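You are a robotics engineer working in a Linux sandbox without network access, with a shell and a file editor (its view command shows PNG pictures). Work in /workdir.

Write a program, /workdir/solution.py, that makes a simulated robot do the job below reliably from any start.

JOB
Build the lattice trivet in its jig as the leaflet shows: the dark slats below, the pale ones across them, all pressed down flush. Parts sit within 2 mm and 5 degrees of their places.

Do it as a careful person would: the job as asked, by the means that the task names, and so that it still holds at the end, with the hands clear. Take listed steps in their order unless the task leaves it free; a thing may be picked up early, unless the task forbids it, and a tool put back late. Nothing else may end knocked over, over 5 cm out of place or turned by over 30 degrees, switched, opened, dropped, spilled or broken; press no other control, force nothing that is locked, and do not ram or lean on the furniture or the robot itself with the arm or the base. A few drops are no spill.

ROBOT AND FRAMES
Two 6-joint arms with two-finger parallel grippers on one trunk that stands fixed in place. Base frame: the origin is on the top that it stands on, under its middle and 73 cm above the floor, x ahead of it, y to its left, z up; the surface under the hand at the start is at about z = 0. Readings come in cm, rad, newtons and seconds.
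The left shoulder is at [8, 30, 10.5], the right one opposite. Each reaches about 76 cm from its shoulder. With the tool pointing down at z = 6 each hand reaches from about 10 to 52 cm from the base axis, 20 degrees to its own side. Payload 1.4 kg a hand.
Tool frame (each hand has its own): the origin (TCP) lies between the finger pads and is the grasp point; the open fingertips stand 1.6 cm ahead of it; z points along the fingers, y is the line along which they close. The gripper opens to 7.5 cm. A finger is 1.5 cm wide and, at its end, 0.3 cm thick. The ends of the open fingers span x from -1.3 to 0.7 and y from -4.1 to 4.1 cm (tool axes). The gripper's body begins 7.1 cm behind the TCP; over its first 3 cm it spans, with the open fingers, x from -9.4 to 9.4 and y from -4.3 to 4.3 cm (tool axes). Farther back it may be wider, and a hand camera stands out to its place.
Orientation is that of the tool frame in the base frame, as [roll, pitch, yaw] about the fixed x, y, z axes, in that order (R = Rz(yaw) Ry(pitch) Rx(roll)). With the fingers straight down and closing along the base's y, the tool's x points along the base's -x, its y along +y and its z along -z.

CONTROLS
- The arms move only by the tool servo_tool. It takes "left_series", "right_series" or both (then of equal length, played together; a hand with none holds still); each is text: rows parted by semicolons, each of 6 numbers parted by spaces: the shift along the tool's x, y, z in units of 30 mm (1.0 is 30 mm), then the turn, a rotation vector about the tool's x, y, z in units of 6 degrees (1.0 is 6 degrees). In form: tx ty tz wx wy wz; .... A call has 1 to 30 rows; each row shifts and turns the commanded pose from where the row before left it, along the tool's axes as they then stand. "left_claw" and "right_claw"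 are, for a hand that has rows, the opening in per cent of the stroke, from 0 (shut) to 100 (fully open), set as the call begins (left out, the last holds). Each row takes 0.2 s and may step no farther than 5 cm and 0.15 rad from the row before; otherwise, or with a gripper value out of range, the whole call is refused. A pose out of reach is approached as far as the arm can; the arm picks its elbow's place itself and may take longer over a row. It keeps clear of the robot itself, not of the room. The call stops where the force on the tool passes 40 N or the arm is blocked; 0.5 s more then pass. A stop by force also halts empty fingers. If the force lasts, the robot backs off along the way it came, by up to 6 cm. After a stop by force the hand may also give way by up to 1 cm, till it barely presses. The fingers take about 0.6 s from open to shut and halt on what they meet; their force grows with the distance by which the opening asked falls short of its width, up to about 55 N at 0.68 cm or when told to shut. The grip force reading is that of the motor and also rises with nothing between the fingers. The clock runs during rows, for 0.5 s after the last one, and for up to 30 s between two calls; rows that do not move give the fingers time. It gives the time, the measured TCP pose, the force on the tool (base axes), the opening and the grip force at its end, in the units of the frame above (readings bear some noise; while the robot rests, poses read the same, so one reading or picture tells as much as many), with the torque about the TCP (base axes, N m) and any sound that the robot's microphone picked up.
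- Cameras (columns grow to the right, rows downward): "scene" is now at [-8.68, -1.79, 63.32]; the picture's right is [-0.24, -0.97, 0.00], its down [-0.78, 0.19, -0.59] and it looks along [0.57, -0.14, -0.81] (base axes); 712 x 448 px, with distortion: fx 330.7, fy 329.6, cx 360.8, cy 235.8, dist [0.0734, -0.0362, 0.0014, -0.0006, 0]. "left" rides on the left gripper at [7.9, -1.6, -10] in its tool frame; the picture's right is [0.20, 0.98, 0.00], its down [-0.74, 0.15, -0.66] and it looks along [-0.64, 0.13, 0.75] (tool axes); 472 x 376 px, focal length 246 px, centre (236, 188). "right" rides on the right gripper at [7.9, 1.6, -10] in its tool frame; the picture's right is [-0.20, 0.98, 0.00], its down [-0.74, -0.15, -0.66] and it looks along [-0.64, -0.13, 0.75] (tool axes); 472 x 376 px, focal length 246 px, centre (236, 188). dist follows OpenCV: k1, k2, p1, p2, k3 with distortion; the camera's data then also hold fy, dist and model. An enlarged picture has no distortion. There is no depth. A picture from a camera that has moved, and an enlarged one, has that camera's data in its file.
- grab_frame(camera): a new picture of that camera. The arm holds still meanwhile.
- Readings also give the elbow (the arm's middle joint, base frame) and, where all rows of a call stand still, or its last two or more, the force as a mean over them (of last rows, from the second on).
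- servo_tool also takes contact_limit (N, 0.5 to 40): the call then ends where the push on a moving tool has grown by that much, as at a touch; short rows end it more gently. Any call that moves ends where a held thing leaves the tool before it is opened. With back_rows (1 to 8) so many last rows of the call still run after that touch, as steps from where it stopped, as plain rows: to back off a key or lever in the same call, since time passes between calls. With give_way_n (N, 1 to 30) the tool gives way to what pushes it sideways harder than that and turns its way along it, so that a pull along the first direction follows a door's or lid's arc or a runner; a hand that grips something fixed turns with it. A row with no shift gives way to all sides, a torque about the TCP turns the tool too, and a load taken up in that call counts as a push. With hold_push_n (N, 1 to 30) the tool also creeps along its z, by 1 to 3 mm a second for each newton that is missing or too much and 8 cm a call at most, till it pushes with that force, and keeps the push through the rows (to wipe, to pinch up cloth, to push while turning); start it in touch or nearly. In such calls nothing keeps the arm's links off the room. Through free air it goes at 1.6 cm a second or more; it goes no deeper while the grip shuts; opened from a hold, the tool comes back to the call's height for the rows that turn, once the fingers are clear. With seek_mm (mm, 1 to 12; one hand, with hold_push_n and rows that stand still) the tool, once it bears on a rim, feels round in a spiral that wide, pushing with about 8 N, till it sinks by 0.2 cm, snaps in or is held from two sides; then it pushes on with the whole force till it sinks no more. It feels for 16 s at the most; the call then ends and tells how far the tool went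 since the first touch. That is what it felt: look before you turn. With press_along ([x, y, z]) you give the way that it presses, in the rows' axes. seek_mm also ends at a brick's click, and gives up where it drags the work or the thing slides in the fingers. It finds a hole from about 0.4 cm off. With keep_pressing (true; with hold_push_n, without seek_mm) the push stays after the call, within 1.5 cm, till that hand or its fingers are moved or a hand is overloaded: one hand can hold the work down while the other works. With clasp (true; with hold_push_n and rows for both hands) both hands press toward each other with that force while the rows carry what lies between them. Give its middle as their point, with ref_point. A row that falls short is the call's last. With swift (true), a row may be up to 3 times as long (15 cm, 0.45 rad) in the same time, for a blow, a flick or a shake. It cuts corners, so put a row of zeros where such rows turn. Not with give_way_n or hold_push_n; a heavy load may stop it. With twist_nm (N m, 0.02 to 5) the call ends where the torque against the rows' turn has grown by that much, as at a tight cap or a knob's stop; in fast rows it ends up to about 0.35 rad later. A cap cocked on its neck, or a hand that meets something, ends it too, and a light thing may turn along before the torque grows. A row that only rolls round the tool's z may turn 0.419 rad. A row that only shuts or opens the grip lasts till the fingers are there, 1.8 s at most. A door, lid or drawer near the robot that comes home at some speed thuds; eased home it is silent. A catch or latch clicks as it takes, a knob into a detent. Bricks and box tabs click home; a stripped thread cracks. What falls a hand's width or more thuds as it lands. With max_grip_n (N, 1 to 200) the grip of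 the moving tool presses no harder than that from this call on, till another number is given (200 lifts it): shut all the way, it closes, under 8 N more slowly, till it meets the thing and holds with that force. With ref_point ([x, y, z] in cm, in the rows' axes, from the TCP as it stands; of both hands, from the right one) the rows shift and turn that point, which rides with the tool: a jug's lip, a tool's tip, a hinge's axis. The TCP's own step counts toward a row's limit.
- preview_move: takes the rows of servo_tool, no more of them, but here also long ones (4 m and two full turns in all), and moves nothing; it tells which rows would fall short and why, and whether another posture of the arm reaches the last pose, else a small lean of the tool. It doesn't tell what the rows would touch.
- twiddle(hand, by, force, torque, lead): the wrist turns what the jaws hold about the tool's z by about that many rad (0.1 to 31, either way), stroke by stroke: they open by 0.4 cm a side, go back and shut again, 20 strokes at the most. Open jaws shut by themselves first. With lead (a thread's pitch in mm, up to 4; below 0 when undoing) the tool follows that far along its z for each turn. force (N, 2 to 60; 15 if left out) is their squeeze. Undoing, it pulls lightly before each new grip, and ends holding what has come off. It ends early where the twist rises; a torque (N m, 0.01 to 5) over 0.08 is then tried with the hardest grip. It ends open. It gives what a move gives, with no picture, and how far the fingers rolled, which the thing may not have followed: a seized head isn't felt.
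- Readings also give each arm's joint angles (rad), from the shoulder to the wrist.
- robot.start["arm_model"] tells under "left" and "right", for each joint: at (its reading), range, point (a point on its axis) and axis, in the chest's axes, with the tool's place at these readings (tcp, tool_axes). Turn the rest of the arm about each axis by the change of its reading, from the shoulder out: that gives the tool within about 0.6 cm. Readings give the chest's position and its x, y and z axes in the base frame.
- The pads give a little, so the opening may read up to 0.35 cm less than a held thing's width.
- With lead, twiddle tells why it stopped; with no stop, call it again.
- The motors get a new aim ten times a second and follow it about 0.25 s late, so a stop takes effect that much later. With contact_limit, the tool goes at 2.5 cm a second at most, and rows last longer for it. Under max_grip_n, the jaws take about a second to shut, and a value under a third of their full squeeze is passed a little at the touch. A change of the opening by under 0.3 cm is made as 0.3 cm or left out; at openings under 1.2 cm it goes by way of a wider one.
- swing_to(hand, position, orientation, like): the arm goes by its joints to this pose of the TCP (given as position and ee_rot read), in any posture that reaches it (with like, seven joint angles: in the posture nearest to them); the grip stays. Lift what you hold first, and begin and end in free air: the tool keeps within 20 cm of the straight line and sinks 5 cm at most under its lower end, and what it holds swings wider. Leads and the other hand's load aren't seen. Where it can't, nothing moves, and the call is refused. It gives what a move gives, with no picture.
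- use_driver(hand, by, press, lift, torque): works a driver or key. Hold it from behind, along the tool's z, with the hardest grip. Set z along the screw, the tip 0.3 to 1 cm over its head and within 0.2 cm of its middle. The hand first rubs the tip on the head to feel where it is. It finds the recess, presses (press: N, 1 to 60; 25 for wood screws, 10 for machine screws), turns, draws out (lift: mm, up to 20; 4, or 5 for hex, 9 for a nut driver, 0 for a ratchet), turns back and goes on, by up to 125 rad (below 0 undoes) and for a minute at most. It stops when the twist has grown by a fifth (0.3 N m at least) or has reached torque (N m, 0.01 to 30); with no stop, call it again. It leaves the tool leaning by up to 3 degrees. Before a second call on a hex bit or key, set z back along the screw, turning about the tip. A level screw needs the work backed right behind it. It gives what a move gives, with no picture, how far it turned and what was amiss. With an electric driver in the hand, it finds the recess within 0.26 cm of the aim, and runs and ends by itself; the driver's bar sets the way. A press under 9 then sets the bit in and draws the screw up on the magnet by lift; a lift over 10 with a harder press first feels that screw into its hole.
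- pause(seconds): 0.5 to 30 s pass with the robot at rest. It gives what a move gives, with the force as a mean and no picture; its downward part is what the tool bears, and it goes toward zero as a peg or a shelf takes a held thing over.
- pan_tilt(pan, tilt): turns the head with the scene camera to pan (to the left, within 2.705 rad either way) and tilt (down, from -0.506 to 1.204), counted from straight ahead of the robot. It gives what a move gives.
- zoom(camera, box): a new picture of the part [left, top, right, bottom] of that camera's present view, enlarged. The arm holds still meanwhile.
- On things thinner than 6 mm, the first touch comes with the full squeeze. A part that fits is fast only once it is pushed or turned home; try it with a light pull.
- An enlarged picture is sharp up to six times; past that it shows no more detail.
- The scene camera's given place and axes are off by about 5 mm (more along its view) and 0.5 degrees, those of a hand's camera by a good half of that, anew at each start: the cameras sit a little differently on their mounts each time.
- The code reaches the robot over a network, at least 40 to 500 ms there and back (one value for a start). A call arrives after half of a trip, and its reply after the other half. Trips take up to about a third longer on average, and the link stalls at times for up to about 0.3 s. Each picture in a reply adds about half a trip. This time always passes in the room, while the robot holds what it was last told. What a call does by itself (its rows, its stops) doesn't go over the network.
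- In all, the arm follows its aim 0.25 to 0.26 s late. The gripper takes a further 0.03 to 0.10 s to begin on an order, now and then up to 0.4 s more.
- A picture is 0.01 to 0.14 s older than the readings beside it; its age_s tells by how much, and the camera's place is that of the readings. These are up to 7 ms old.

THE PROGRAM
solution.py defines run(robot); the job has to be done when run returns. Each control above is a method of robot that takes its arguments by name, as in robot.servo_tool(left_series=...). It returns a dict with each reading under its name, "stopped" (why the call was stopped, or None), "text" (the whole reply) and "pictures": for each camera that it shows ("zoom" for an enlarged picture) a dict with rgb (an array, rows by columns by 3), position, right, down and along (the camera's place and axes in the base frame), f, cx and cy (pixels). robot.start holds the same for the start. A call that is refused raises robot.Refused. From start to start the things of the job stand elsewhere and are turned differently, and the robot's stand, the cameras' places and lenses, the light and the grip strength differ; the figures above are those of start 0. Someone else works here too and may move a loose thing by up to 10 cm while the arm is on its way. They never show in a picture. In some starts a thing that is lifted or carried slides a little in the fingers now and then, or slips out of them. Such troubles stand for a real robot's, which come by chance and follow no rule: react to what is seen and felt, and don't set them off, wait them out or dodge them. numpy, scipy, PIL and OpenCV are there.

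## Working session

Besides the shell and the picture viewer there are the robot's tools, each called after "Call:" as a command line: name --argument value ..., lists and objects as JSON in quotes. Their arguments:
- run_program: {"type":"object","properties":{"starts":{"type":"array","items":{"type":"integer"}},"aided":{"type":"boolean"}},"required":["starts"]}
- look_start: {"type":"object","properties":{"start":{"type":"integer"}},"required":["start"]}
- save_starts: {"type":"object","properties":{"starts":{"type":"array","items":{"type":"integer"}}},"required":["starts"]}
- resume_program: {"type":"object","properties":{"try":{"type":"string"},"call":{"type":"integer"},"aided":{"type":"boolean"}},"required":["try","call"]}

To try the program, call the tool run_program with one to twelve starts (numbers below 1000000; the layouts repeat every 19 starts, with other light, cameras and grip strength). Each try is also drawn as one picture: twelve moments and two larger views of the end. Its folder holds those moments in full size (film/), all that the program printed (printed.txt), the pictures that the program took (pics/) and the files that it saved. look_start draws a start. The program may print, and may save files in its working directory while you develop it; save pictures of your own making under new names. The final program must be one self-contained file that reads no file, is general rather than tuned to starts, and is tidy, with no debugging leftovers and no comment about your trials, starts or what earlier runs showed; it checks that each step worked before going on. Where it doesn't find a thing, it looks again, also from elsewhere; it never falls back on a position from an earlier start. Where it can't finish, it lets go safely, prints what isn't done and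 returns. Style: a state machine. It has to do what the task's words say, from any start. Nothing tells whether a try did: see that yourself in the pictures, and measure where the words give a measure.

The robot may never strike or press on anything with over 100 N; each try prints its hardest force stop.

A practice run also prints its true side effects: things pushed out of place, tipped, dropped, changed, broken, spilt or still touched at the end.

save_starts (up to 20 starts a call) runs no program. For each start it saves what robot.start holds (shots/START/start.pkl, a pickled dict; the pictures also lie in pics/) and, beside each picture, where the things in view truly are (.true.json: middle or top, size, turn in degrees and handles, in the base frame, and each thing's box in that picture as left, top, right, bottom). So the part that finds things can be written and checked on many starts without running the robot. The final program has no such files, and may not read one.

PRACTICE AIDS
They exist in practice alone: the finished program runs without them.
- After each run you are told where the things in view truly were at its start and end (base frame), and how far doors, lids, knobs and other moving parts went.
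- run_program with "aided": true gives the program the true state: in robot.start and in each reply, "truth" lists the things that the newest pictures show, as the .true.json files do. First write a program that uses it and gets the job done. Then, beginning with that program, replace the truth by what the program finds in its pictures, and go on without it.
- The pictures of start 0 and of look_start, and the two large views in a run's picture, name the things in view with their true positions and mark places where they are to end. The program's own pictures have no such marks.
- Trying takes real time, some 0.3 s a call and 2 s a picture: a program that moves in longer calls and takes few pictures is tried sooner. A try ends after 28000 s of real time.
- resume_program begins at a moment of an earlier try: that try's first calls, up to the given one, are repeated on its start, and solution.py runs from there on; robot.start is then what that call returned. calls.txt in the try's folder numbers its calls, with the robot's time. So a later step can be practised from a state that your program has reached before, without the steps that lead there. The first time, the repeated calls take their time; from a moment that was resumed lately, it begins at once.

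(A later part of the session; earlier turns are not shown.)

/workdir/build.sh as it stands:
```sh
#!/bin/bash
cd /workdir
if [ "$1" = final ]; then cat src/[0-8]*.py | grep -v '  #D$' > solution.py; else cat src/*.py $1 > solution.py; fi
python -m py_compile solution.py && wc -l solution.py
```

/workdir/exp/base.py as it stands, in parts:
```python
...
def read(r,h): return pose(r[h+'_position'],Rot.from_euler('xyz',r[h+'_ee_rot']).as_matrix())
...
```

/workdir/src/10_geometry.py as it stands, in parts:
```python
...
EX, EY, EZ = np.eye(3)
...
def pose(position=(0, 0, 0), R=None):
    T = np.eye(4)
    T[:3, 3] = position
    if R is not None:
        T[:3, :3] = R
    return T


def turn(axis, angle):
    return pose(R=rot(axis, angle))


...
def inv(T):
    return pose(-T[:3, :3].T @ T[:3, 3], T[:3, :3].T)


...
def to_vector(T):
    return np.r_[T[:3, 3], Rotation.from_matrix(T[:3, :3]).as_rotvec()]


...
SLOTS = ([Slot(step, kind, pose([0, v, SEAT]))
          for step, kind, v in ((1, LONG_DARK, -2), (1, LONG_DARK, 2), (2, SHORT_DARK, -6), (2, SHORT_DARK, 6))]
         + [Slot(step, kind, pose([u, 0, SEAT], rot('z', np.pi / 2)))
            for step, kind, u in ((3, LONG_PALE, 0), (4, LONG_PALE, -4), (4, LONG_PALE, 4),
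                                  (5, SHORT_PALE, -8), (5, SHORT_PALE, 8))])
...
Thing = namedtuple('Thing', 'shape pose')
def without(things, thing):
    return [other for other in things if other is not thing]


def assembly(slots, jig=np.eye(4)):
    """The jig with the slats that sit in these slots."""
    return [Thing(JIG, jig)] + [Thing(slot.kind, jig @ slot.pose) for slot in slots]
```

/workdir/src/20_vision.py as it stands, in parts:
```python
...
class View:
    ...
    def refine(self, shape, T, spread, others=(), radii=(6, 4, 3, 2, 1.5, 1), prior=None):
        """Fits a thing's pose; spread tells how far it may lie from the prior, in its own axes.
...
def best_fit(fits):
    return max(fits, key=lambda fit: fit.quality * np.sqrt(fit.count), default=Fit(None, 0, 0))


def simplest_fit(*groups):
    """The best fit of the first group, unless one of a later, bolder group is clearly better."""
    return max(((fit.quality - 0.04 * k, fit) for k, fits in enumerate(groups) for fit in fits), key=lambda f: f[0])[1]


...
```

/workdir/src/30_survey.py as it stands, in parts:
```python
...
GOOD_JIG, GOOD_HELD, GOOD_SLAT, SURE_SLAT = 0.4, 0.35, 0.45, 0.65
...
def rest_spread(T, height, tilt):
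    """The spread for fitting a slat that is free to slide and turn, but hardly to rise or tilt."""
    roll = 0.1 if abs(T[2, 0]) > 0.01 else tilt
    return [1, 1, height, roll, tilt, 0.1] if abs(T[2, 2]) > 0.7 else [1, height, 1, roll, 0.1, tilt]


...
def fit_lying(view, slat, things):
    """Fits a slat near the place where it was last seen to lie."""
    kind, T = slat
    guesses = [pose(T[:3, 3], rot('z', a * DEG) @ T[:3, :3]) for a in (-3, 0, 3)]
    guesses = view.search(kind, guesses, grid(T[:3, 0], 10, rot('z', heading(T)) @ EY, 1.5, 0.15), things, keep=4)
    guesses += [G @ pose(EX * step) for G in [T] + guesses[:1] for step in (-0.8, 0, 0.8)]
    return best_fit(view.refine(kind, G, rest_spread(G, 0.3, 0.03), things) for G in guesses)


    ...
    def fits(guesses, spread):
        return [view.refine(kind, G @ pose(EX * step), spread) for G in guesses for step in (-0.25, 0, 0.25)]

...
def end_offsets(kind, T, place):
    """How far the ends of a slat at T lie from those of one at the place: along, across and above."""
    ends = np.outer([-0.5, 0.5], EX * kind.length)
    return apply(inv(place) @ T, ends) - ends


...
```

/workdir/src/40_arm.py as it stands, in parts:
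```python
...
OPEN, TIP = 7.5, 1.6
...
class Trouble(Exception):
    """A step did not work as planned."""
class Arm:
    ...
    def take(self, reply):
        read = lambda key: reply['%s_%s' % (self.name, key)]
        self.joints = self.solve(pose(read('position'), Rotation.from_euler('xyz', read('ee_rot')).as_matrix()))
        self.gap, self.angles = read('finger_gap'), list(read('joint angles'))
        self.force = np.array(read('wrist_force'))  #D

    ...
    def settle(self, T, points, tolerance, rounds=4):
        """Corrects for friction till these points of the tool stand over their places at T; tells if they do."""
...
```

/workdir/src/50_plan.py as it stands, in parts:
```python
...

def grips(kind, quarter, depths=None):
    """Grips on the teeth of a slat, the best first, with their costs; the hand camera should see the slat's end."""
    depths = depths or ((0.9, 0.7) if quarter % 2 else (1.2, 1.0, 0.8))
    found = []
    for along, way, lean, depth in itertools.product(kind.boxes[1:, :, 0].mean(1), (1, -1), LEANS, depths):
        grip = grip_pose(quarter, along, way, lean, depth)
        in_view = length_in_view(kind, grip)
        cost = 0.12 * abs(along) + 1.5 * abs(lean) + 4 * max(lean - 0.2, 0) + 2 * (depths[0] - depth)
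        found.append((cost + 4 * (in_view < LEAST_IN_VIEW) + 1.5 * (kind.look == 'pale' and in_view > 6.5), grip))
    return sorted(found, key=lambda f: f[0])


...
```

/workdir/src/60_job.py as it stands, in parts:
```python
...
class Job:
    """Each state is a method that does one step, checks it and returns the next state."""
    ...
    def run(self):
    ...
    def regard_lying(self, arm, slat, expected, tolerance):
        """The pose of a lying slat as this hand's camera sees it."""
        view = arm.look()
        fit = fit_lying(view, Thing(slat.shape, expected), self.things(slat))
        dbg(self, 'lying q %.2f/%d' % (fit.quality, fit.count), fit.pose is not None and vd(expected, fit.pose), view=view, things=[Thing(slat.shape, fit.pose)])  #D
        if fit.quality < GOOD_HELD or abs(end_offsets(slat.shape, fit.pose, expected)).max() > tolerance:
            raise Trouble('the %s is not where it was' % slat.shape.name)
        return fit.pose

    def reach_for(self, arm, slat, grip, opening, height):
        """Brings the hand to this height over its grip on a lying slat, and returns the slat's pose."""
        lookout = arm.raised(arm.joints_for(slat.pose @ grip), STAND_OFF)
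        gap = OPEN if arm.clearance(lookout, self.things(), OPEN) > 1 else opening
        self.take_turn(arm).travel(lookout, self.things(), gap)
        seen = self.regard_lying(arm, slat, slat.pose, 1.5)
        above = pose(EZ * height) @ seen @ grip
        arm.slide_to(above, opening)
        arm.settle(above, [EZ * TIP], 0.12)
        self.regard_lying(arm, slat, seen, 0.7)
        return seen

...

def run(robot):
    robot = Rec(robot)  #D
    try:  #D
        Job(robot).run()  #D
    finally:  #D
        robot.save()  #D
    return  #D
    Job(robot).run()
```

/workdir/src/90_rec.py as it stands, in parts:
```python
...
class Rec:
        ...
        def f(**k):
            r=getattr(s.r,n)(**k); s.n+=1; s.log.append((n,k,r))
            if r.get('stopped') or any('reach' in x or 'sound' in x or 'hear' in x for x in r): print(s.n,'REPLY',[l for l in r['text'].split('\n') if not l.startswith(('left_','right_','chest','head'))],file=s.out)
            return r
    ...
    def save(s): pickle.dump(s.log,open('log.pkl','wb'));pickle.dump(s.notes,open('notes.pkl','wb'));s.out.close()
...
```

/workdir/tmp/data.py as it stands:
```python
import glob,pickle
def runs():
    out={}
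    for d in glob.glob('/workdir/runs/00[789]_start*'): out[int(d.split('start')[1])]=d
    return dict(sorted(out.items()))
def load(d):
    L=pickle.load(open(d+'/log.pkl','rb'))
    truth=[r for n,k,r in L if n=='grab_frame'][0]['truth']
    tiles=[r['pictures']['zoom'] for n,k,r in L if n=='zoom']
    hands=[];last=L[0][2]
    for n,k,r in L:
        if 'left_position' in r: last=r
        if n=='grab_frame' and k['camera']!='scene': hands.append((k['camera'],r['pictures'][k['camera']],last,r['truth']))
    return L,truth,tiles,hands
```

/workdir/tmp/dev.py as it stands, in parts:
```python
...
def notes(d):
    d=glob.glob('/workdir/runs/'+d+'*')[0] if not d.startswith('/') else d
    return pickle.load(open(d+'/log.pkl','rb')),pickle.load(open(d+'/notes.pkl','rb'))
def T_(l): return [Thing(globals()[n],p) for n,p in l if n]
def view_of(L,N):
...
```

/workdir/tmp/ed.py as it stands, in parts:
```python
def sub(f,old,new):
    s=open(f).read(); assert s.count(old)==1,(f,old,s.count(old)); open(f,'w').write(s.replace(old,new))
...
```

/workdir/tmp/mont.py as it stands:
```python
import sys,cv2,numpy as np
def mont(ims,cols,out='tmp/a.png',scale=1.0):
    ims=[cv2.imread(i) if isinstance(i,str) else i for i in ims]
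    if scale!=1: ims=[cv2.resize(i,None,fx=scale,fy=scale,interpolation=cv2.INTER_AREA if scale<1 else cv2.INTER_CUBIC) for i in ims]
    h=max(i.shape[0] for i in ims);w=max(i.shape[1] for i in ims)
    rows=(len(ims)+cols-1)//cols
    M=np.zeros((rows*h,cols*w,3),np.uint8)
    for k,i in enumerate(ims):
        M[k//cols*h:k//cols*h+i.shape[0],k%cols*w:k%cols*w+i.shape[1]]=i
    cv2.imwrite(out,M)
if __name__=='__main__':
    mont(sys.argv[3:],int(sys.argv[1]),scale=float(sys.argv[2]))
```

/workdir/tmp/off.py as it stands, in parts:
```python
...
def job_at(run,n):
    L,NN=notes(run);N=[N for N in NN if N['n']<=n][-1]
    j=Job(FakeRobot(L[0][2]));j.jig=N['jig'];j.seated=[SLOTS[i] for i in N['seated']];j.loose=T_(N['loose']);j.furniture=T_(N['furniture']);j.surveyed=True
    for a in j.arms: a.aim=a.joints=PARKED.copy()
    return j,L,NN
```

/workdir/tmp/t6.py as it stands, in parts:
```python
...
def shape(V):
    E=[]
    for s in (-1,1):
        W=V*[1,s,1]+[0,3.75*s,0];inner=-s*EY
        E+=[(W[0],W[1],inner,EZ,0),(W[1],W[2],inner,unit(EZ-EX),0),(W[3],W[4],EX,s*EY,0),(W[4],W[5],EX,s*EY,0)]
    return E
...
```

```bash
cd /workdir; ls runs | tail -12; cat tmp/show.py; cat tmp/s.sh; grep -n "TROUBLE\|lying\|at grasp\|plan \| gap " runs/021*53*/debug.txt | head -70
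```

```text
020_start46
020_start48
020_start49
020_start50
021_start42
021_start51
021_start52
021_start53
021_start54
021_start55
021_start56
021_start69
exec(open('/workdir/tmp/dev.py').read())
# show.py run cols scale n[:tagprefix] ...
L,NN=notes(sys.argv[1]);ims=[]
for a in sys.argv[4:]:
    n,_,tag=a.partition(':')
    N=[N for N in NN if N['n']==int(n) and N['tag'].startswith(tag.rstrip('!'))][-1]
    v=view_of(L,N);im=draw(v,[] if tag.endswith('!') else T_(N['things']),float(sys.argv[3]))
    cv2.putText(im,'%d %s'%(N['n'],N['tag']),(5,20),0,.7,(0,255,255),2);ims.append(im)
mont(ims,int(sys.argv[2]))
#!/bin/bash
# s.sh run from to : compact seat log
awk -v a=${2:-0} -v b=${3:-99999} '$1>=a && $1<=b' /workdir/runs/$1/debug.txt | grep -E "${4:-ERR|settled|plunged|pressed|verify |plan |TROUBLE|REPLY}" | grep -v "> " | sed -E 's/ lead \[[^]]*\]//; s/ +/ /g; s/\[ /[/g' | cut -c1-150
25:45 plan left long dark slat att 0 cost 1.0 grip [-2.49  0.    1.53] [ 0.05  0.   -1.  ] 2.7
27:47 lying q 0.71/146 [-0.21 -0.04  0.02  0.12  0.51 -0.29]
28:49 lying q 0.66/113 [-0.03  0.01 -0.01  0.23  0.08  0.1 ]
29:50 at grasp [-0.08  0.01  0.02] [ 0.07  0.02 -0.03 -0.02  0.01  0.13]
30:51 gap 1.11 held [-2.48 -0.01  1.68]
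51:72 plan left long dark slat att 0 cost 1.5 grip [2.49 0.   1.54] [ 0.09 -0.   -1.  ] 2.7
53:74 lying q 0.70/149 [ 0.46  0.22  0.13 -1.59 -0.65 -0.15]
54:77 lying q 0.66/112 [-0.09 -0.    0.1  -0.64 -0.03 -0.12]
55:79 at grasp [-0.04 -0.02 -0.03] [ 0.02 -0.04  0.03 -0.02 -0.08  0.08]
56:80 gap 1.11 held [-2.63  0.04  1.29]
77:95 plan left short dark slat att 0 cost 1.0 grip [ 2.49 -0.    1.53] [-0.05  0.   -1.  ] 2.7
79:97 lying q 0.76/110 [ 0.32 -0.07  0.04 -0.32 -0.78  0.02]
80:100 lying q 0.71/89 [ 0.02  0.06  0.01 -0.37 -0.03 -0.04]
81:101 at grasp [-0.15 -0.01  0.03] [ 0.15 -0.02 -0.04 -0.01 -0.03 -0.02]
82:102 gap 1.11 held [-2.55  0.02  1.69]
103:119 plan left short dark slat att 0 cost 1.4 grip [ 2.49 -0.    1.53] [-0.05  0.   -1.  ] 2.7
105:121 lying q 0.72/112 [ 0.26 -0.12  0.05 -0.27 -0.46 -0.18]
106:124 lying q 0.70/94 [ 0.03  0.03  0.01 -0.38  0.15  0.05]
107:125 at grasp [-0.02 -0.01  0.05] [ 0.02 -0.01 -0.05  0.    0.1   0.03]
108:126 gap 1.11 held [-2.42  0.01  1.7 ]
139:152 plan left long pale slat att 0 cost 2.4 grip [-4.5   0.    1.57] [ 0.17  0.   -0.98] 2.7
141:155 lying q 0.80/129 [ 0.19 -0.19  0.11  6.32 -1.03 -0.36]
142:161 lying q 0.62/55 [-0.12 -0.57  0.48 -7.66  1.34  0.07]
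143:163 at grasp [ 1.23 -1.85 -0.14] [-0.13 -2.21  0.2   5.01 -0.62 -0.31]
144:164 gap 0.0 held [-4.03  2.37  1.97]
145:164 TROUBLE the fingers did not close on the long pale slat as they should
157:178 plan left long pale slat att 0 cost 2.9 grip [-4.35  0.    1.93] [ 0.05  0.   -1.  ] 2.7
159:181 lying q 0.81/129 [ 0.03 -0.15  0.04  6.4  -0.9  -0.3 ]
160:185 lying q 0.79/91 [ 0.81  0.47 -0.09  7.9  -0.43 -0.23]
161:185 TROUBLE the long pale slat is not where it was
173:199 plan left long pale slat att 0 cost 2.3 grip [-4.49  0.    1.53] [ 0.05  0.   -1.  ] 2.7
175:202 lying q 0.81/129 [ 0.01 -0.15  0.07  6.09 -0.9  -0.33]
176:206 lying q 0.80/82 [ 0.08  0.03  0.04  5.31 -0.31 -0.24]
177:207 at grasp [-0.05 -0.07 -0.03] [ 0.07 -0.05  0.03 -0.15  0.12 -0.06]
178:208 gap 1.14 held [-4.48  0.04  1.72]
199:225 plan right long pale slat att 0 cost 1.5 grip [-4.5   0.    1.57] [ 0.17  0.   -0.98] 2.7
201:229 lying q 0.76/127 [-0.21 -0.07 -0.06 -0.81  0.7   0.13]
202:231 lying q 0.74/101 [-0.05  0.02  0.01 -0.09 -0.09  0.03]
203:232 at grasp [ 0.02  0.03 -0.07] [-0.01  0.04  0.07  0.28 -0.03 -0.17]
204:233 gap 1.11 held [-4.15 -0.04  2.26]
225:256 plan right long pale slat att 0 cost 3.8 grip [-4.56  0.    1.79] [ 0.41  0.   -0.91] 2.7
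227:258 lying q 0.77/128 [-0.14 -0.23 -0.03 -0.67  0.59 -0.14]
228:260 lying q 0.73/96 [-0.05  0.05 -0.02 -0.05 -0.24 -0.03]
229:261 at grasp [-0.09 -0.05  0.05] [ 0.06 -0.05 -0.08  0.26  0.42  0.27]
230:262 gap 1.08 held [-3.53  0.08  3.54]
251:287 plan right short pale slat att 0 cost 1.2 grip [-0.5   0.    1.57] [ 0.17  0.   -0.98] 2.7
253:289 lying q 0.78/76 [-0.09 -0.19 -0.08 -0.26  0.33 -0.14]
254:292 lying q 0.69/75 [-0.06  0.07 -0.02  0.06 -0.    0.23]
255:293 at grasp [-0.05 -0.06  0.01] [ 0.05 -0.06 -0.02  0.07  0.15  0.09]
256:294 gap 1.11 held [-0.28  0.07  1.65]
277:316 plan right short pale slat att 0 cost 1.1 grip [ 0.49 -0.    1.53] [-0.05  0.   -1.  ] 2.7
279:319 lying q 0.71/76 [-0.21  0.29 -0.06 -1.17 -0.36  0.38]
280:321 lying q 0.65/72 [-0.   -0.05 -0.02  0.45 -0.13  0.21]
281:322 at grasp [-0.02 -0.05  0.13] [-0.04 -0.02 -0.13 -0.22 -0.06  0.13]
282:323 gap 1.09 held [-0.37  0.02  1.68]
289:331 plan left short pale slat att 0 cost 1.3 grip [-0.5   0.    1.57] [ 0.17  0.   -0.98] 2.7
291:336 lying q 0.71/76 [ 0.22  0.03  0.29 -0.38 -1.07 -0.06]
292:339 lying q 0.68/76 [-0.03  0.06  0.05 -0.9  -0.04  0.19]
293:340 at grasp [ 0.01 -0.01  0.03] [-0.01  0.01 -0.03  0.26 -0.26  0.37]
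294:341 gap 1.11 held [-0.2   0.    1.66]
```

```bash
cd /workdir; cat tmp/off.py tmp/tru.py tmp/ed.py; grep -n "TROUBLE" -B6 runs/020*45*/debug.txt | cut -c1-220 | head -50
```

```text
exec(open('/workdir/tmp/dev.py').read())
def dbg(*a,**k): pass
class FakeRobot:
    class Refused(Exception): pass
    def __init__(s,start): s.start=start
def job_at(run,n):
    L,NN=notes(run);N=[N for N in NN if N['n']<=n][-1]
    j=Job(FakeRobot(L[0][2]));j.jig=N['jig'];j.seated=[SLOTS[i] for i in N['seated']];j.loose=T_(N['loose']);j.furniture=T_(N['furniture']);j.surveyed=True
    for a in j.arms: a.aim=a.joints=PARKED.copy()
    return j,L,NN
exec(open('/workdir/tmp/dev.py').read())
import re
def vec(s): return np.array([float(x) for x in re.search(r'\[([^\]]*)\]',s).group(1).split()])
rows=[]
for d in sum((sorted(glob.glob('/workdir/runs/'+a+'*')) for a in sys.argv[1:]),[]):
    L=pickle.load(open(d+'/log.pkl','rb'));wait=False;kind=None
    for l in open(d+'/debug.txt'):
        w=l.split()
        if len(w)<2: continue
        if w[1]=='plan': kind=' '.join(w[3:6])
        if w[1]=='plunged': wait=True;pl=vec(l)
        elif w[1]=='ERR' and wait:
            wait=False;n=int(w[0]);e=vec(l);tr=L[n][2]['truth']
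            J=[t for t in tr if 'jig' in t['name']]
            if not J: continue
            Jp=pose([*J[0]['centre'][:2],JIG_TOP],rot('z',J[0]['yaw']*DEG))
            C=[t for t in tr if t['name'] in KIND and KIND[t['name']].name==kind and t['centre'][2]>4]
            for t in C:
                if t['foot_top_z'][1]>5.65 or (e[[2,5]].mean()>.28 and 'dark' in kind and len(C)==1):
                        for s in SLOTS:
                            if s.kind is KIND[t['name']]:
                                o=apply(inv(Jp@s.pose),t['centre'])
                                if np.linalg.norm(o[:2])<1: print(d[-10:],n,s.kind.name[:10],'true',o,t['tilt'],t['foot_top_z'],'meas %.2f %.2f %.2f'%(e[0],e[[1,4]].mean(),e[[2,5]].mean()),'skew %.2f pitch %.2f'%(e[4]-e[1],e[5]-e[2]))
def sub(f,old,new):
    s=open(f).read(); assert s.count(old)==1,(f,old,s.count(old)); open(f,'w').write(s.replace(old,new))
def between(f,a,b,new):
    s=open(f).read(); i=s.index(a); j=s.index(b,i) if b else len(s); open(f,'w').write(s[:i]+new+s[j:])
G,V,S,A,P,J=['/workdir/src/%s.py'%n for n in ('10_geometry','20_vision','30_survey','40_arm','50_plan','60_job')]
201-223 held q 0.54/33 [-0.01 -0.01  0.01  0.03  0.01  0.12]
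202-226 > choose t 441 cpu 56
203-226 plan left long pale slat att 0 cost 1.6 grip [ 4.5  -0.    1.57] [-0.17  0.   -0.98] 2.7
204-226 > pick t 441 cpu 56
205-231 lying q 0.82/129 [-0.13  0.2   0.19 -1.08  0.5  -0.06]
206-233 lying q 0.68/108 [-0.9  -0.09 -0.19 -1.03 -1.32  0.43]
207:233 TROUBLE the long pale slat is not where it was
--
215-246 > calibrate t 480 cpu 70
216-246 > choose t 480 cpu 70
217-246 plan left long pale slat att 0 cost 1.8 grip [ 4.5  -0.    1.57] [-0.17  0.   -0.98] 2.7
218-246 > pick t 481 cpu 70
219-249 lying q 0.80/129 [-0.2   0.22  0.21 -1.31  0.59 -0.19]
220-251 lying q 0.69/106 [-0.94 -0.05 -0.24 -1.1  -1.36  0.3 ]
221:251 TROUBLE the long pale slat is not where it was
```

```bash
cd /workdir; python tmp/show.py 021_start53 3 1.3 155:lying 161:lying 181:lying 185:lying 202:lying 206:lying; sed -n 138,146p runs/021_start53/debug.txt | cut -c1-300; python - <<'E'
import pickle
L=pickle.load(open('/workdir/runs/021_start53/log.pkl','rb'))
for n in range(153,166):
    k,a,r=L[n]
    print(n,k,r.get('left_position'),r.get('left_wrist_force'),r.get('left_finger_gap'),[ (t['centre'],t['yaw'],t['tilt']) for t in r.get('truth',[]) if 'long' in t['name'] and 'pale' in t['name']] if k=='grab_frame' else '')
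E
```

```text
152 > choose t 357 cpu 53
152 plan left long pale slat att 0 cost 2.4 grip [-4.5   0.    1.57] [ 0.17  0.   -0.98] 2.7
152 > pick t 359 cpu 54
155 lying q 0.80/129 [ 0.19 -0.19  0.11  6.32 -1.03 -0.36]
161 lying q 0.62/55 [-0.12 -0.57  0.48 -7.66  1.34  0.07]
163 at grasp [ 1.23 -1.85 -0.14] [-0.13 -2.21  0.2   5.01 -0.62 -0.31]
164 gap 0.0 held [-4.03  2.37  1.97]
164 TROUBLE the fingers did not close on the long pale slat as they should
164 > recover t 393 cpu 55
153 servo_tool [50.32, 26.6, 13.78] [-6.5, 1.2, -3.8] 7.48 
154 servo_tool [34.41, -13.01, 9.39] [3.6, -5.0, 1.5] 7.48 
155 grab_frame None None None []
156 servo_tool [37.18, -16.81, 6.73] [-1.6, 2.0, -1.9] 2.71 
157 servo_tool [36.91, -16.46, 5.29] [-1.3, 0.9, -0.5] 2.71 
158 servo_tool [36.77, -16.22, 5.29] [-4.2, 6.2, -1.6] 2.71 
159 servo_tool [37.2, -16.73, 5.57] [-1.4, 1.8, -1.1] 2.71 
160 servo_tool [37.21, -16.74, 5.57] [-0.2, 0.9, -0.8] 2.71 
161 grab_frame None None None []
162 servo_tool [35.71, -14.75, 3.91] [4.7, -7.5, 2.9] 2.71 
163 servo_tool [35.93, -15.24, 4.16] [-0.2, 1.2, -3.6] 2.71 
164 servo_tool [35.96, -15.06, 3.99] [0.7, -1.3, -0.8] 0.0 
165 pause [35.95, -15.06, 3.99] [1.3, -0.8, -1.5] 0.0 
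```

View /workdir/tmp/a.png

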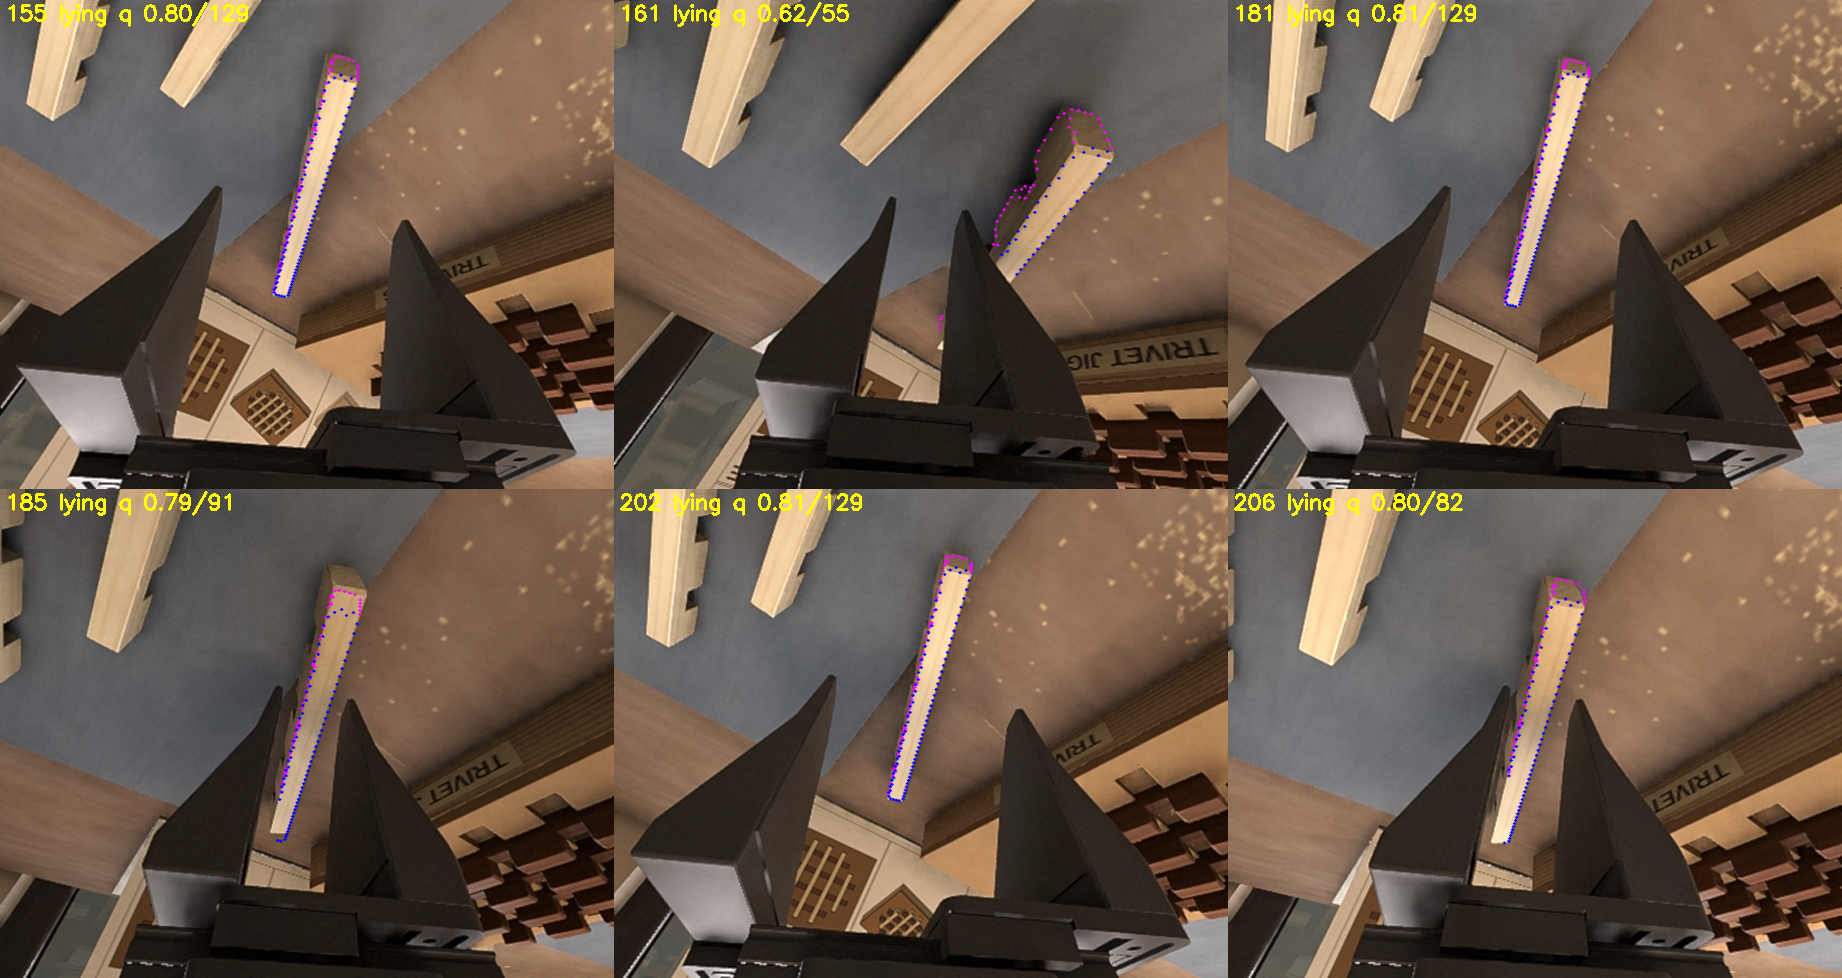

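```bash
cd /workdir; cat tmp/dev.py; python - <<'E'
exec(open('/workdir/tmp/off.py').read())
j,L,NN=job_at('021_start53',155)
a=j.arms[0]
for n in list(range(153,166))+list(range(178,186))+list(range(199,209)):
    k,args,r=L[n]
    if 'left_position' in r:
        a.take(r);print(n,k,a.joints,np.array(r['left_joint angles']),r.get('stopped'),[x for x in r if 'reach' in x],len(args.get('left_series','').split(';')))
        if n in (156,157,158,159,160,162,163): print('     ',args['left_series'][:400]); print('   ',[l for l in r['text'].split('\n') if not l.startswith(('left_','right_','chest','head'))])
E
```

```text
import glob,sys,pickle,time
sys.path.insert(0,'/workdir/tmp')
for _f in sorted(glob.glob('/workdir/src/[0-8]*.py')): exec(compile(open(_f).read(),_f,'exec'))
from mont import mont
import data
np.set_printoptions(precision=2,suppress=True,linewidth=200)
KIND={'long walnut slat':LONG_DARK,'short walnut slat':SHORT_DARK,'long maple slat':LONG_PALE,'short maple slat':SHORT_PALE}
def draw(view,things,scale=2,im=None,occl=True):
    if im is None: im=cv2.resize(np.clip(view.rgb,0,255).astype(np.uint8)[...,::-1],None,fx=scale,fy=scale,interpolation=cv2.INTER_CUBIC)
    for t in things:
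        l=view.outline(t.shape,t.pose,[o for o in things if o is not t] if occl else [])
        for p,c in zip(l.pixels,l.cues):
            col=(0,255,0) if c[1] else (255,0,0) if c[0] else (0,255,255) if c[2] else (255,0,255)
            cv2.circle(im,tuple(np.round(((p+.5)*scale-.5)*16).astype(int)),14,col,-1,cv2.LINE_AA,4)
    return im
def vd(A,B):
    d=to_vector(inv(A)@B); d[3:]/=DEG; return d
def world(l):
    W=pickle.load(open('/workdir/tmp/worlds.pkl','rb'))
    T=[Thing(globals()[n],p) for n,p in W[l][0]]
    return T[0].pose,[t for t in T if not isinstance(t.shape,Slat)],[t for t in T if isinstance(t.shape,Slat)]
def topdown(things,text='',k=3.2,extra=()):
    im=np.full((int(66*k),int(130*k),3),225,np.uint8)
    P=lambda X:np.c_[(68-X[:,1])*k,(64-X[:,0])*k]
    for t in FIXTURES+list(things):
        for b in t.shape.boxes:
            c=apply(t.pose,np.array(list(itertools.product(*b.T))))
            col={'robot':(90,90,90),'jig':(90,190,220),'board':(190,160,130),'leaflet':(255,255,255),'dark':(20,40,100),'pale':(0,150,0)}.get(t.shape.look,(0,0,0))
            if isinstance(t.shape,Slat) and attitude(t.pose): col=(0,0,255) if attitude(t.pose)%2 else (255,0,255)
            cv2.fillConvexPoly(im,cv2.convexHull((P(c)*16).astype(np.int32)),col,cv2.LINE_AA,4)
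    for X,col in extra:
        for p in P(X): cv2.circle(im,tuple(int(a) for a in p),1,col,-1)
    cv2.putText(im,text,(4,16),0,.55,(0,0,0),2);cv2.rectangle(im,(0,0),im.shape[1::-1],(0,0,0),1)
    return im
def notes(d):
    d=glob.glob('/workdir/runs/'+d+'*')[0] if not d.startswith('/') else d
    return pickle.load(open(d+'/log.pkl','rb')),pickle.load(open(d+'/notes.pkl','rb'))
def T_(l): return [Thing(globals()[n],p) for n,p in l if n]
def view_of(L,N):
    n=N['n'];name,k,r=L[n]
    if name=='zoom':
        tiles=[]
        while L[n][0]=='zoom': tiles.insert(0,L[n][2]['pictures']['zoom']);n-=1
        v=stitch(tiles,N['camera']) if len(tiles)>1 or True else View(tiles[0],N['camera'])
    else:
        while L[n][0]!='grab_frame': n-=1
        v=View(L[n][2]['pictures'][L[n][1]['camera']],N['camera'])
    if v.hidden.size<=len(N['hidden'])*8<v.hidden.size+8: v.hidden=np.unpackbits(N['hidden'])[:v.hidden.size].reshape(v.hidden.shape)
    return v
def scatter(x,y,c=None,title='',w=300,h=260):
    im=np.full((h,w,3),255,np.uint8);x=np.array(x);y=np.array(y)
    sx=max(abs(x).max(),1e-6)*1.05;sy=max(abs(y).max(),1e-6)*1.05
    cv2.line(im,(w//2,0),(w//2,h),(200,200,200));cv2.line(im,(0,h//2),(w,h//2),(200,200,200))
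    for i,(a,b) in enumerate(zip(x,y)): cv2.circle(im,(int(w/2*(1+a/sx)),int(h/2*(1-b/sy))),2,(200,0,0) if c is None or c[i]>0 else (0,0,200),-1)
    cv2.putText(im,'%s x%.2f y%.2f'%(title,sx,sy),(3,14),0,.42,(0,0,0),1);cv2.rectangle(im,(0,0),(w,h),(0,0,0));return im
153 servo_tool [0.01 0.65 0.89 1.41 1.62 0.95] [0.01 0.65 0.   0.89 1.41 1.62 0.95] None [] 30
154 servo_tool [0.93 0.92 0.61 1.41 1.64 1.45] [0.93 0.92 0.   0.62 1.41 1.64 1.45] None [] 25
156 servo_tool [0.93 1.14 0.31 1.39 1.67 1.45] [0.94 1.14 0.   0.32 1.39 1.67 1.45] None [] 9
      0.01678 0.01467 0.23118 -0.18821 -0.03350 0.04371; 0.01783 0.01153 0.23155 -0.18824 -0.03350 0.04375; 0.00469 -0.03415 0.11576 -0.05463 -0.02162 0.01835; 0.00660 -0.02414 0.11889 -0.05461 -0.02165 0.01852; -0.03237 -0.34314 0.12202 0.31868 -0.06819 -0.01634; -0.02690 -0.31081 0.13126 0.31862 -0.06801 -0.01740; 0.03429 0.07597 0.26052 -0.15015 -0.03656 0.03977; 0.00000 0.00000 0.00000 0.00000 0.000
    ['clock: 346.8', "left joints allow a turn about the tool's z of: [0.0, 0.0]"]
157 servo_tool [0.94 1.14 0.37 1.37 1.68 1.44] [0.94 1.15 0.   0.36 1.38 1.68 1.44] None [] 2
      0.02926 0.03324 0.42910 -0.12493 -0.02357 0.05606; 0.00000 0.00000 0.00000 0.00000 0.00000 0.00000
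    ['clock: 348.0', "left joints allow a turn about the tool's z of: [0.0, -0.524]"]
158 servo_tool [0.94 1.14 0.37 1.39 1.67 1.44] [0.94 1.13 0.   0.38 1.38 1.67 1.44] None [] 2
      -0.02102 0.00145 0.00053 0.00060 0.01884 -0.01567; 0.00000 0.00000 0.00000 0.00000 0.00000 0.00000
    ['clock: 349.3', "left joints allow a turn about the tool's z of: [0.0, -0.524]"]
159 servo_tool [0.94 1.15 0.34 1.38 1.67 1.44] [0.94 1.15 0.   0.34 1.38 1.67 1.44] None [] 2
      -0.01140 0.00214 -0.00004 0.00066 0.01335 0.00001; 0.00000 0.00000 0.00000 0.00000 0.00000 0.00000
    ['clock: 350.6', "left joints allow a turn about the tool's z of: [0.0, -0.524]"]
160 servo_tool [0.94 1.16 0.33 1.38 1.67 1.44] [0.94 1.15 0.   0.34 1.38 1.67 1.44] None [] 2
      0.00256 0.00021 -0.00179 0.00176 0.01618 0.00211; 0.00000 0.00000 0.00000 0.00000 0.00000 0.00000
    ['clock: 351.8', "left joints allow a turn about the tool's z of: [0.0, -0.524]"]
162 servo_tool [0.93 1.13 0.43 1.42 1.67 1.44] [0.93 1.12 0.   0.44 1.41 1.67 1.44] None [] 9
      -0.01043 -0.15666 0.09712 0.15780 -0.01958 -0.01596; -0.00744 -0.13649 0.10031 0.15780 -0.01959 -0.01593; 0.03492 0.23997 0.01894 -0.27825 0.03986 0.02844; 0.03557 0.23944 0.02598 -0.27826 0.03986 0.02844; 0.03618 0.23871 0.03300 -0.27826 0.03986 0.02844; 0.03676 0.23777 0.04001 -0.27827 0.03986 0.02844; 0.03730 0.23664 0.04699 -0.27827 0.03986 0.02844; 0.00000 0.00000 0.00000 0.00000 0.00000 0.00
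    ['clock: 355.2', "left joints allow a turn about the tool's z of: [0.0, -0.524]"]
163 servo_tool [0.94 1.12 0.43 1.4  1.67 1.44] [0.94 1.12 0.   0.43 1.4  1.67 1.44] None [] 2
      -0.00779 0.07555 -0.14351 -0.05260 -0.03393 -0.01820; 0.00000 0.00000 0.00000 0.00000 0.00000 0.00000
    ['clock: 356.6', "left joints allow a turn about the tool's z of: [0.0, -0.524]"]
164 servo_tool [0.93 1.13 0.43 1.41 1.67 1.44] [0.94 1.13 0.   0.43 1.41 1.67 1.44] None [] 4
165 pause [0.93 1.13 0.43 1.4  1.67 1.44] [0.94 1.13 0.   0.43 1.41 1.67 1.44] None [] 1
179 servo_tool [0.06 0.61 1.   1.35 1.53 0.86] [0.06 0.61 0.   1.   1.35 1.53 0.86] None [] 30
180 servo_tool [0.87 0.83 0.78 1.32 1.51 1.25] [0.87 0.83 0.   0.78 1.32 1.51 1.25] None [] 23
182 servo_tool [0.89 1.01 0.59 1.43 1.55 1.26] [0.89 1.01 0.   0.59 1.43 1.55 1.26] None [] 7
183 servo_tool [0.9  1.01 0.58 1.43 1.56 1.26] [0.9  1.02 0.   0.57 1.44 1.55 1.26] None [] 2
184 servo_tool [0.9  1.01 0.58 1.45 1.56 1.26] [0.9  1.01 0.   0.59 1.44 1.56 1.26] None [] 2
200 servo_tool [0.06 0.6  1.02 1.32 1.53 0.86] [0.06 0.6  0.   1.02 1.32 1.53 0.86] None [] 30
201 servo_tool [0.88 0.81 0.82 1.3  1.51 1.26] [0.88 0.81 0.   0.82 1.3  1.51 1.26] None [] 23
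203 servo_tool [0.9  0.99 0.64 1.39 1.55 1.26] [0.9  0.99 0.   0.64 1.4  1.55 1.26] None [] 7
204 servo_tool [0.9  0.99 0.66 1.4  1.56 1.26] [0.9  0.99 0.   0.66 1.4  1.56 1.26] None [] 2
205 servo_tool [0.9  0.98 0.66 1.39 1.56 1.26] [0.9  0.98 0.   0.67 1.39 1.56 1.26] None [] 2
207 servo_tool [0.9  0.97 0.75 1.32 1.55 1.27] [0.9  0.97 0.   0.75 1.32 1.56 1.26] None [] 5
208 servo_tool [0.9  0.97 0.75 1.32 1.55 1.26] [0.9  0.97 0.   0.75 1.32 1.56 1.26] None [] 4
```

```bash
cd /workdir; python - <<'E'
exec(open('tmp/ed.py').read())
sub(S,"""    guesses += [G @ pose(EX * step) for G in [T] + guesses[:1] for step in (-0.8, 0, 0.8)]
    return best_fit(view.refine(kind, G, rest_spread(G, 0.3, 0.03), things) for G in guesses)
""","""    fits = [view.refine(kind, G, rest_spread(G, 0.3, 0.03), things) for G in [T] + guesses]
    return simplest_fit(fits[:1], [best_fit(fits)])
""")
sub(J,"""        if fit.quality < GOOD_HELD or abs(end_offsets(slat.shape, fit.pose, expected)).max() > tolerance:
            raise Trouble('the %s is not where it was' % slat.shape.name)
        return fit.pose
""","""        if fit.quality < GOOD_HELD or (abs(end_offsets(slat.shape, fit.pose, expected)) > tolerance).any():
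            raise Trouble('the %s is not where it was' % slat.shape.name)
        return fit.pose @ turn('x', to_vector(inv(fit.pose) @ expected)[3])
""")
sub(J,'''"""The pose of a lying slat as this hand's camera sees it."""''','''"""The pose of a lying slat as this hand's camera sees it, less a slight roll that the pads will undo."""''')
sub(J,"""        arm.settle(above, [EZ * TIP], 0.12)
        self.regard_lying(arm, slat, seen, 0.7)
""","""        if not (arm.settle(above, [EZ * TIP], 0.12) or arm.settle(above, [EZ * TIP], 0.4, rounds=0)):
            raise Trouble('the %s hand does not get over the %s' % (arm.name, slat.shape.name))
        self.regard_lying(arm, slat, seen, (1.2, 0.7, 0.7))
""")
sub(P,"""def grips(kind, quarter, depths=None):""","""def grips(kind, quarter, depths=None):""")
sub(J,"""def run(robot):
    robot = Rec(robot)  #D
    try:  #D
        Job(robot).run()  #D
    finally:  #D
        robot.save()  #D
    return  #D
""","""def run(robot):
    robot = Rec(robot)  #D
    try:  #D
        Job(robot).run()  #D
    finally:  #D
        robot.save()  #D
    return  #D
""")
E
cat > tmp/ly.py <<'E'
exec(open('/workdir/tmp/off.py').read())
from multiprocessing import Pool
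def one(d):
    L,NN=notes(d);out=[];prev=None
    for N in NN:
        if N['tag'].startswith('lying'):
            t=T_(N['things'])
            if not t: prev=None; continue
            t=t[0]
            things=assembly([SLOTS[i] for i in N['seated']],N['jig'])+T_(N['furniture'])
            loose=T_(N['loose']);me=min((s for s in loose if s.shape is t.shape),key=lambda s:np.linalg.norm(s.pose[:3,3]-t.pose[:3,3]))
            things+=without(loose,me)
            second=prev is not None
            exp=prev if second else me.pose
            v=view_of(L,N);f=fit_lying(v,Thing(t.shape,exp),things)
            out.append((d[-11:],N['n'],second,t.shape.name,f.quality,abs(end_offsets(t.shape,f.pose,exp)).max(0),abs(end_offsets(t.shape,f.pose,t.pose)).max(0)))
            prev=None if second or abs(end_offsets(t.shape,t.pose,exp)).max()>1.5 else f.pose@turn('x',to_vector(inv(f.pose)@exp)[3])
        else: prev=None
    return out
if __name__=='__main__':
    R=sum(Pool(4).map(one,sorted(glob.glob('/workdir/runs/02[01]_*'))),[])
    print(len(R))
    for r in R:
        if r[6].max()>0.2 or (r[2] and r[5].max()>0.4) or r[4]<0.5: print(*r)
E
nproc; python tmp/ly.py
```

```text
2
339
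020_start44 322 True long pale slat 0.6187902627286598 [0.08 0.05 0.08] [0.4  0.05 0.33]
020_start45 72 True long dark slat 0.49655438112709305 [0.04 0.03 0.18] [0.   0.   0.01]
020_start45 233 True long pale slat 0.6800965467217313 [0.02 0.03 0.06] [0.92 0.11 0.43]
020_start45 251 True long pale slat 0.7602925915238491 [0.   0.09 0.03] [0.94 0.05 0.45]
020_start45 269 True long pale slat 0.6779282825471586 [0.04 0.01 0.06] [0.65 0.09 0.37]
020_start45 292 False short pale slat 0.7022743946858307 [0.37 0.17 0.15] [0.3  0.05 0.32]
020_start45 322 False short pale slat 0.7499232615774041 [0.01 0.03 0.48] [0.26 0.01 0.15]
020_start46 253 True long pale slat 0.7952457280642351 [0.   0.12 0.23] [0.17 0.17 0.33]
021_start51 108 False short dark slat 0.0065188576789516105 [0.04 0.18 0.  ] [8.83 0.9  0.01]
021_start53 161 True long pale slat 0.6217780389533327 [0.1  0.63 0.59] [0.02 0.02 0.07]
021_start53 185 True long pale slat 0.7080511760416227 [0.15 0.21 0.19] [0.98 0.28 0.4 ]
021_start54 210 True long pale slat 0.344464499463814 [2.97 1.89 0.08] [0.01 0.01 0.03]
021_start55 171 False long pale slat 0.7856873636356365 [0.15 0.19 0.28] [0.46 0.03 0.19]
021_start55 175 True long pale slat 0.6769059936535421 [0.27 0.1  0.24] [0.15 0.05 0.21]
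021_start56 224 False long pale slat 0.7786563762514687 [0.27 0.18 0.22] [0.3  0.03 0.32]
021_start56 227 True long pale slat 0.6929377804659157 [0.03 0.09 0.08] [0.57 0.06 0.47]
021_start56 257 False long pale slat 0.7565974089249481 [0.21 0.44 0.13] [0.53 0.05 0.38]
021_start56 273 True long pale slat 0.7202703586730239 [0.   0.07 0.02] [0.67 0.09 0.36]
```

```bash
cd /workdir; ./build.sh final; awk 'length>120{print FILENAME":"FNR": "length": "$0}' solution.py; python - <<'E'
import ast,re,collections
src=open('/workdir/solution.py').read();t=ast.parse(src)
defs=[]
for n in ast.walk(t):
    if isinstance(n,(ast.FunctionDef,ast.ClassDef)): defs.append(n.name)
for n in t.body:
    if isinstance(n,ast.Assign):
        for x in ast.walk(n.targets[0]):
            if isinstance(x,ast.Name): defs.append(x.id)
for d in defs:
    if len(re.findall(r'\b%s\b'%d,src))<2: print('unused',d)
for f in ast.walk(t):
    if isinstance(f,ast.FunctionDef):
        st={x.id for x in ast.walk(f) if isinstance(x,ast.Name) and isinstance(x.ctx,ast.Store)}|{a.arg for a in f.args.args}
        ld={x.id for x in ast.walk(f) if isinstance(x,ast.Name) and isinstance(x.ctx,ast.Load)}
        u=st-ld-{'_','self'}
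        if u: print(f.name,u)
at=collections.Counter((x.attr,type(x.ctx).__name__) for x in ast.walk(t) if isinstance(x,ast.Attribute))
print([a for a,c in at if c=='Store' and (a,'Load') not in at])
E
grep -n "#" solution.py; grep -n "options" src/40_arm.py
```

```text
1720 solution.py
solution.py:414: 123:         fade = np.outer(*(np.clip(np.minimum(np.arange(n), np.arange(n)[::-1]) - 3, 0, 40) for n in tile['rgb'].shape[:2]))
solution.py:452: 121:     guesses = view.search(whole, [guess @ turn('z', a) for a in turns], view.across_view(reach, 0.25), others, keep=keep)
solution.py:572: 124:             guesses += [(roll, T) for T in rest_poses(kind, centre, yaw, roll, things) if abs(T[2, 3] - half - level) < 1.2]
solution.py:650: 129:     firm, free = (np.r_[axes @ [0.5, 0.05, depth], axes @ [0.01, pitch, 0.008]] for depth, pitch in ((0.05, 0.004), (0.6, 0.08)))
solution.py:741: 124: FIXTURES = [Thing(Shape('robot', [], [[(-6, -6, 0), (6, 6, 60)], [(-3, 21, 0), (13, 39, 16)], [(-3, -39, 0), (13, -21, 16)],
solution.py:756: 134:     fingers = [[(low, min(side * gap / 2, side * (gap / 2 + thick)), z), (high, max(side * gap / 2, side * (gap / 2 + thick)), front)]
solution.py:867: 123:             gaps = [to_vector(inv(self.tool_at(q, errors)) @ seen @ inv(self.mount(errors))) for q, seen in self.sightings]
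solution.py:908: 124:         return [Thing(hand_shape(gap), self.tool_at(q)), Thing(Shape('robot', [], [(b - 4, b + 4) for b in balls]), pose())]
solution.py:1013: 123:         self.follow([self.joints_for(start @ from_vector(d * k / count)) + lead for k in range(1, count + 1)], gap, rest=2)
solution.py:1061: 129:     return turn('x', -quarter * np.pi / 2) @ pose(tip) @ turn('z', np.pi * (way < 0)) @ turn('y', -lean) @ DOWN @ pose(-EZ * TIP)
solution.py:1115: 122:     costs = [(cost + best_seat(arm, grip, slots, jig, things)[0], grip) for cost, grip in grips(slots[0].kind, 0, (1.2,))]
solution.py:1169: 129:         return [(arm, place @ T @ pose(-EZ * back)) for arm, T in ((giver, grip), (taker, other)) for back in (0, STAND_OFF + 1)]
solution.py:1182: 129:                 and all(taker.clearance(q, in_the_way, opening) > 0.8 for (_, q), opening in zip(postures[2:], (RECEIVE, OPEN))))
solution.py:1209: 133:         cost = max(stance_cost(arm, pose(way[:, 0] * k * (length + RUN_UP)) @ clear_of_ground @ T, things, 0.2) for k in (0, 0.5, 1))
solution.py:1351: 123:         R = np.c_[along, np.cross(across, along), across] if quarter % 2 else np.c_[along, across, np.cross(along, across)]
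solution.py:1481: 127:         neighbours = [slat for slat in self.loose if box_distance(apply(inv(slat.pose), points), slat.shape.boxes).min() < 1.5]
solution.py:1584: 121:         taker.travel(taker.joints_for(slat.pose @ plan.grip @ pose(-EZ * STAND_OFF)), things + in_the_way + [slat], OPEN)
solution.py:1629: 127:             if all(line_up(tool_for(height, aside), 0.07, 8) or line_up(tool_for(height, aside), 0.12, 3) for height in halts):
[]
16:# ------------------------------------------------------------------ geometry
89:# -------------------------------------------------------------------- models
199:# -------------------------------------------------------------------- vision
396:# ------------------------------------------------------- finding the things
714:# ------------------------------------------------------------------- the arms
721:STIFFNESS = np.array([8000, 8000, 8000, 1000, 1000, 1000])  # N cm per rad
724:# Sections of a finger: z in the tool frame, its ends along x and its thickness.
797:    # Kinematics as the motors see them.
826:    # The true pose: joint offsets, sag, the base's place and the camera's mount are estimated.
872:    # The hand camera.
891:    # Keeping clear.
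961:    # Moving.
1034:# ------------------------------------------------------------------ planning
1257:# --------------------------------------------------------- the state machine
1260:# Where one attempt after another aims a slat: along it toward the hand camera, and across it.
1296:    # What is known.
1327:    # Small steps shared by the states.
1383:    # The states.
256:    def send(self, path, gap=None, **options):
260:        options[self.name + '_series'] = '; '.join(' '.join('%.5f' % v for v in row) for row in rows)
262:            options[self.name + '_claw'] = float(np.clip(gap / OPEN * 100, 0, 100))
263:        reply = self.robot.servo_tool(**options)
```

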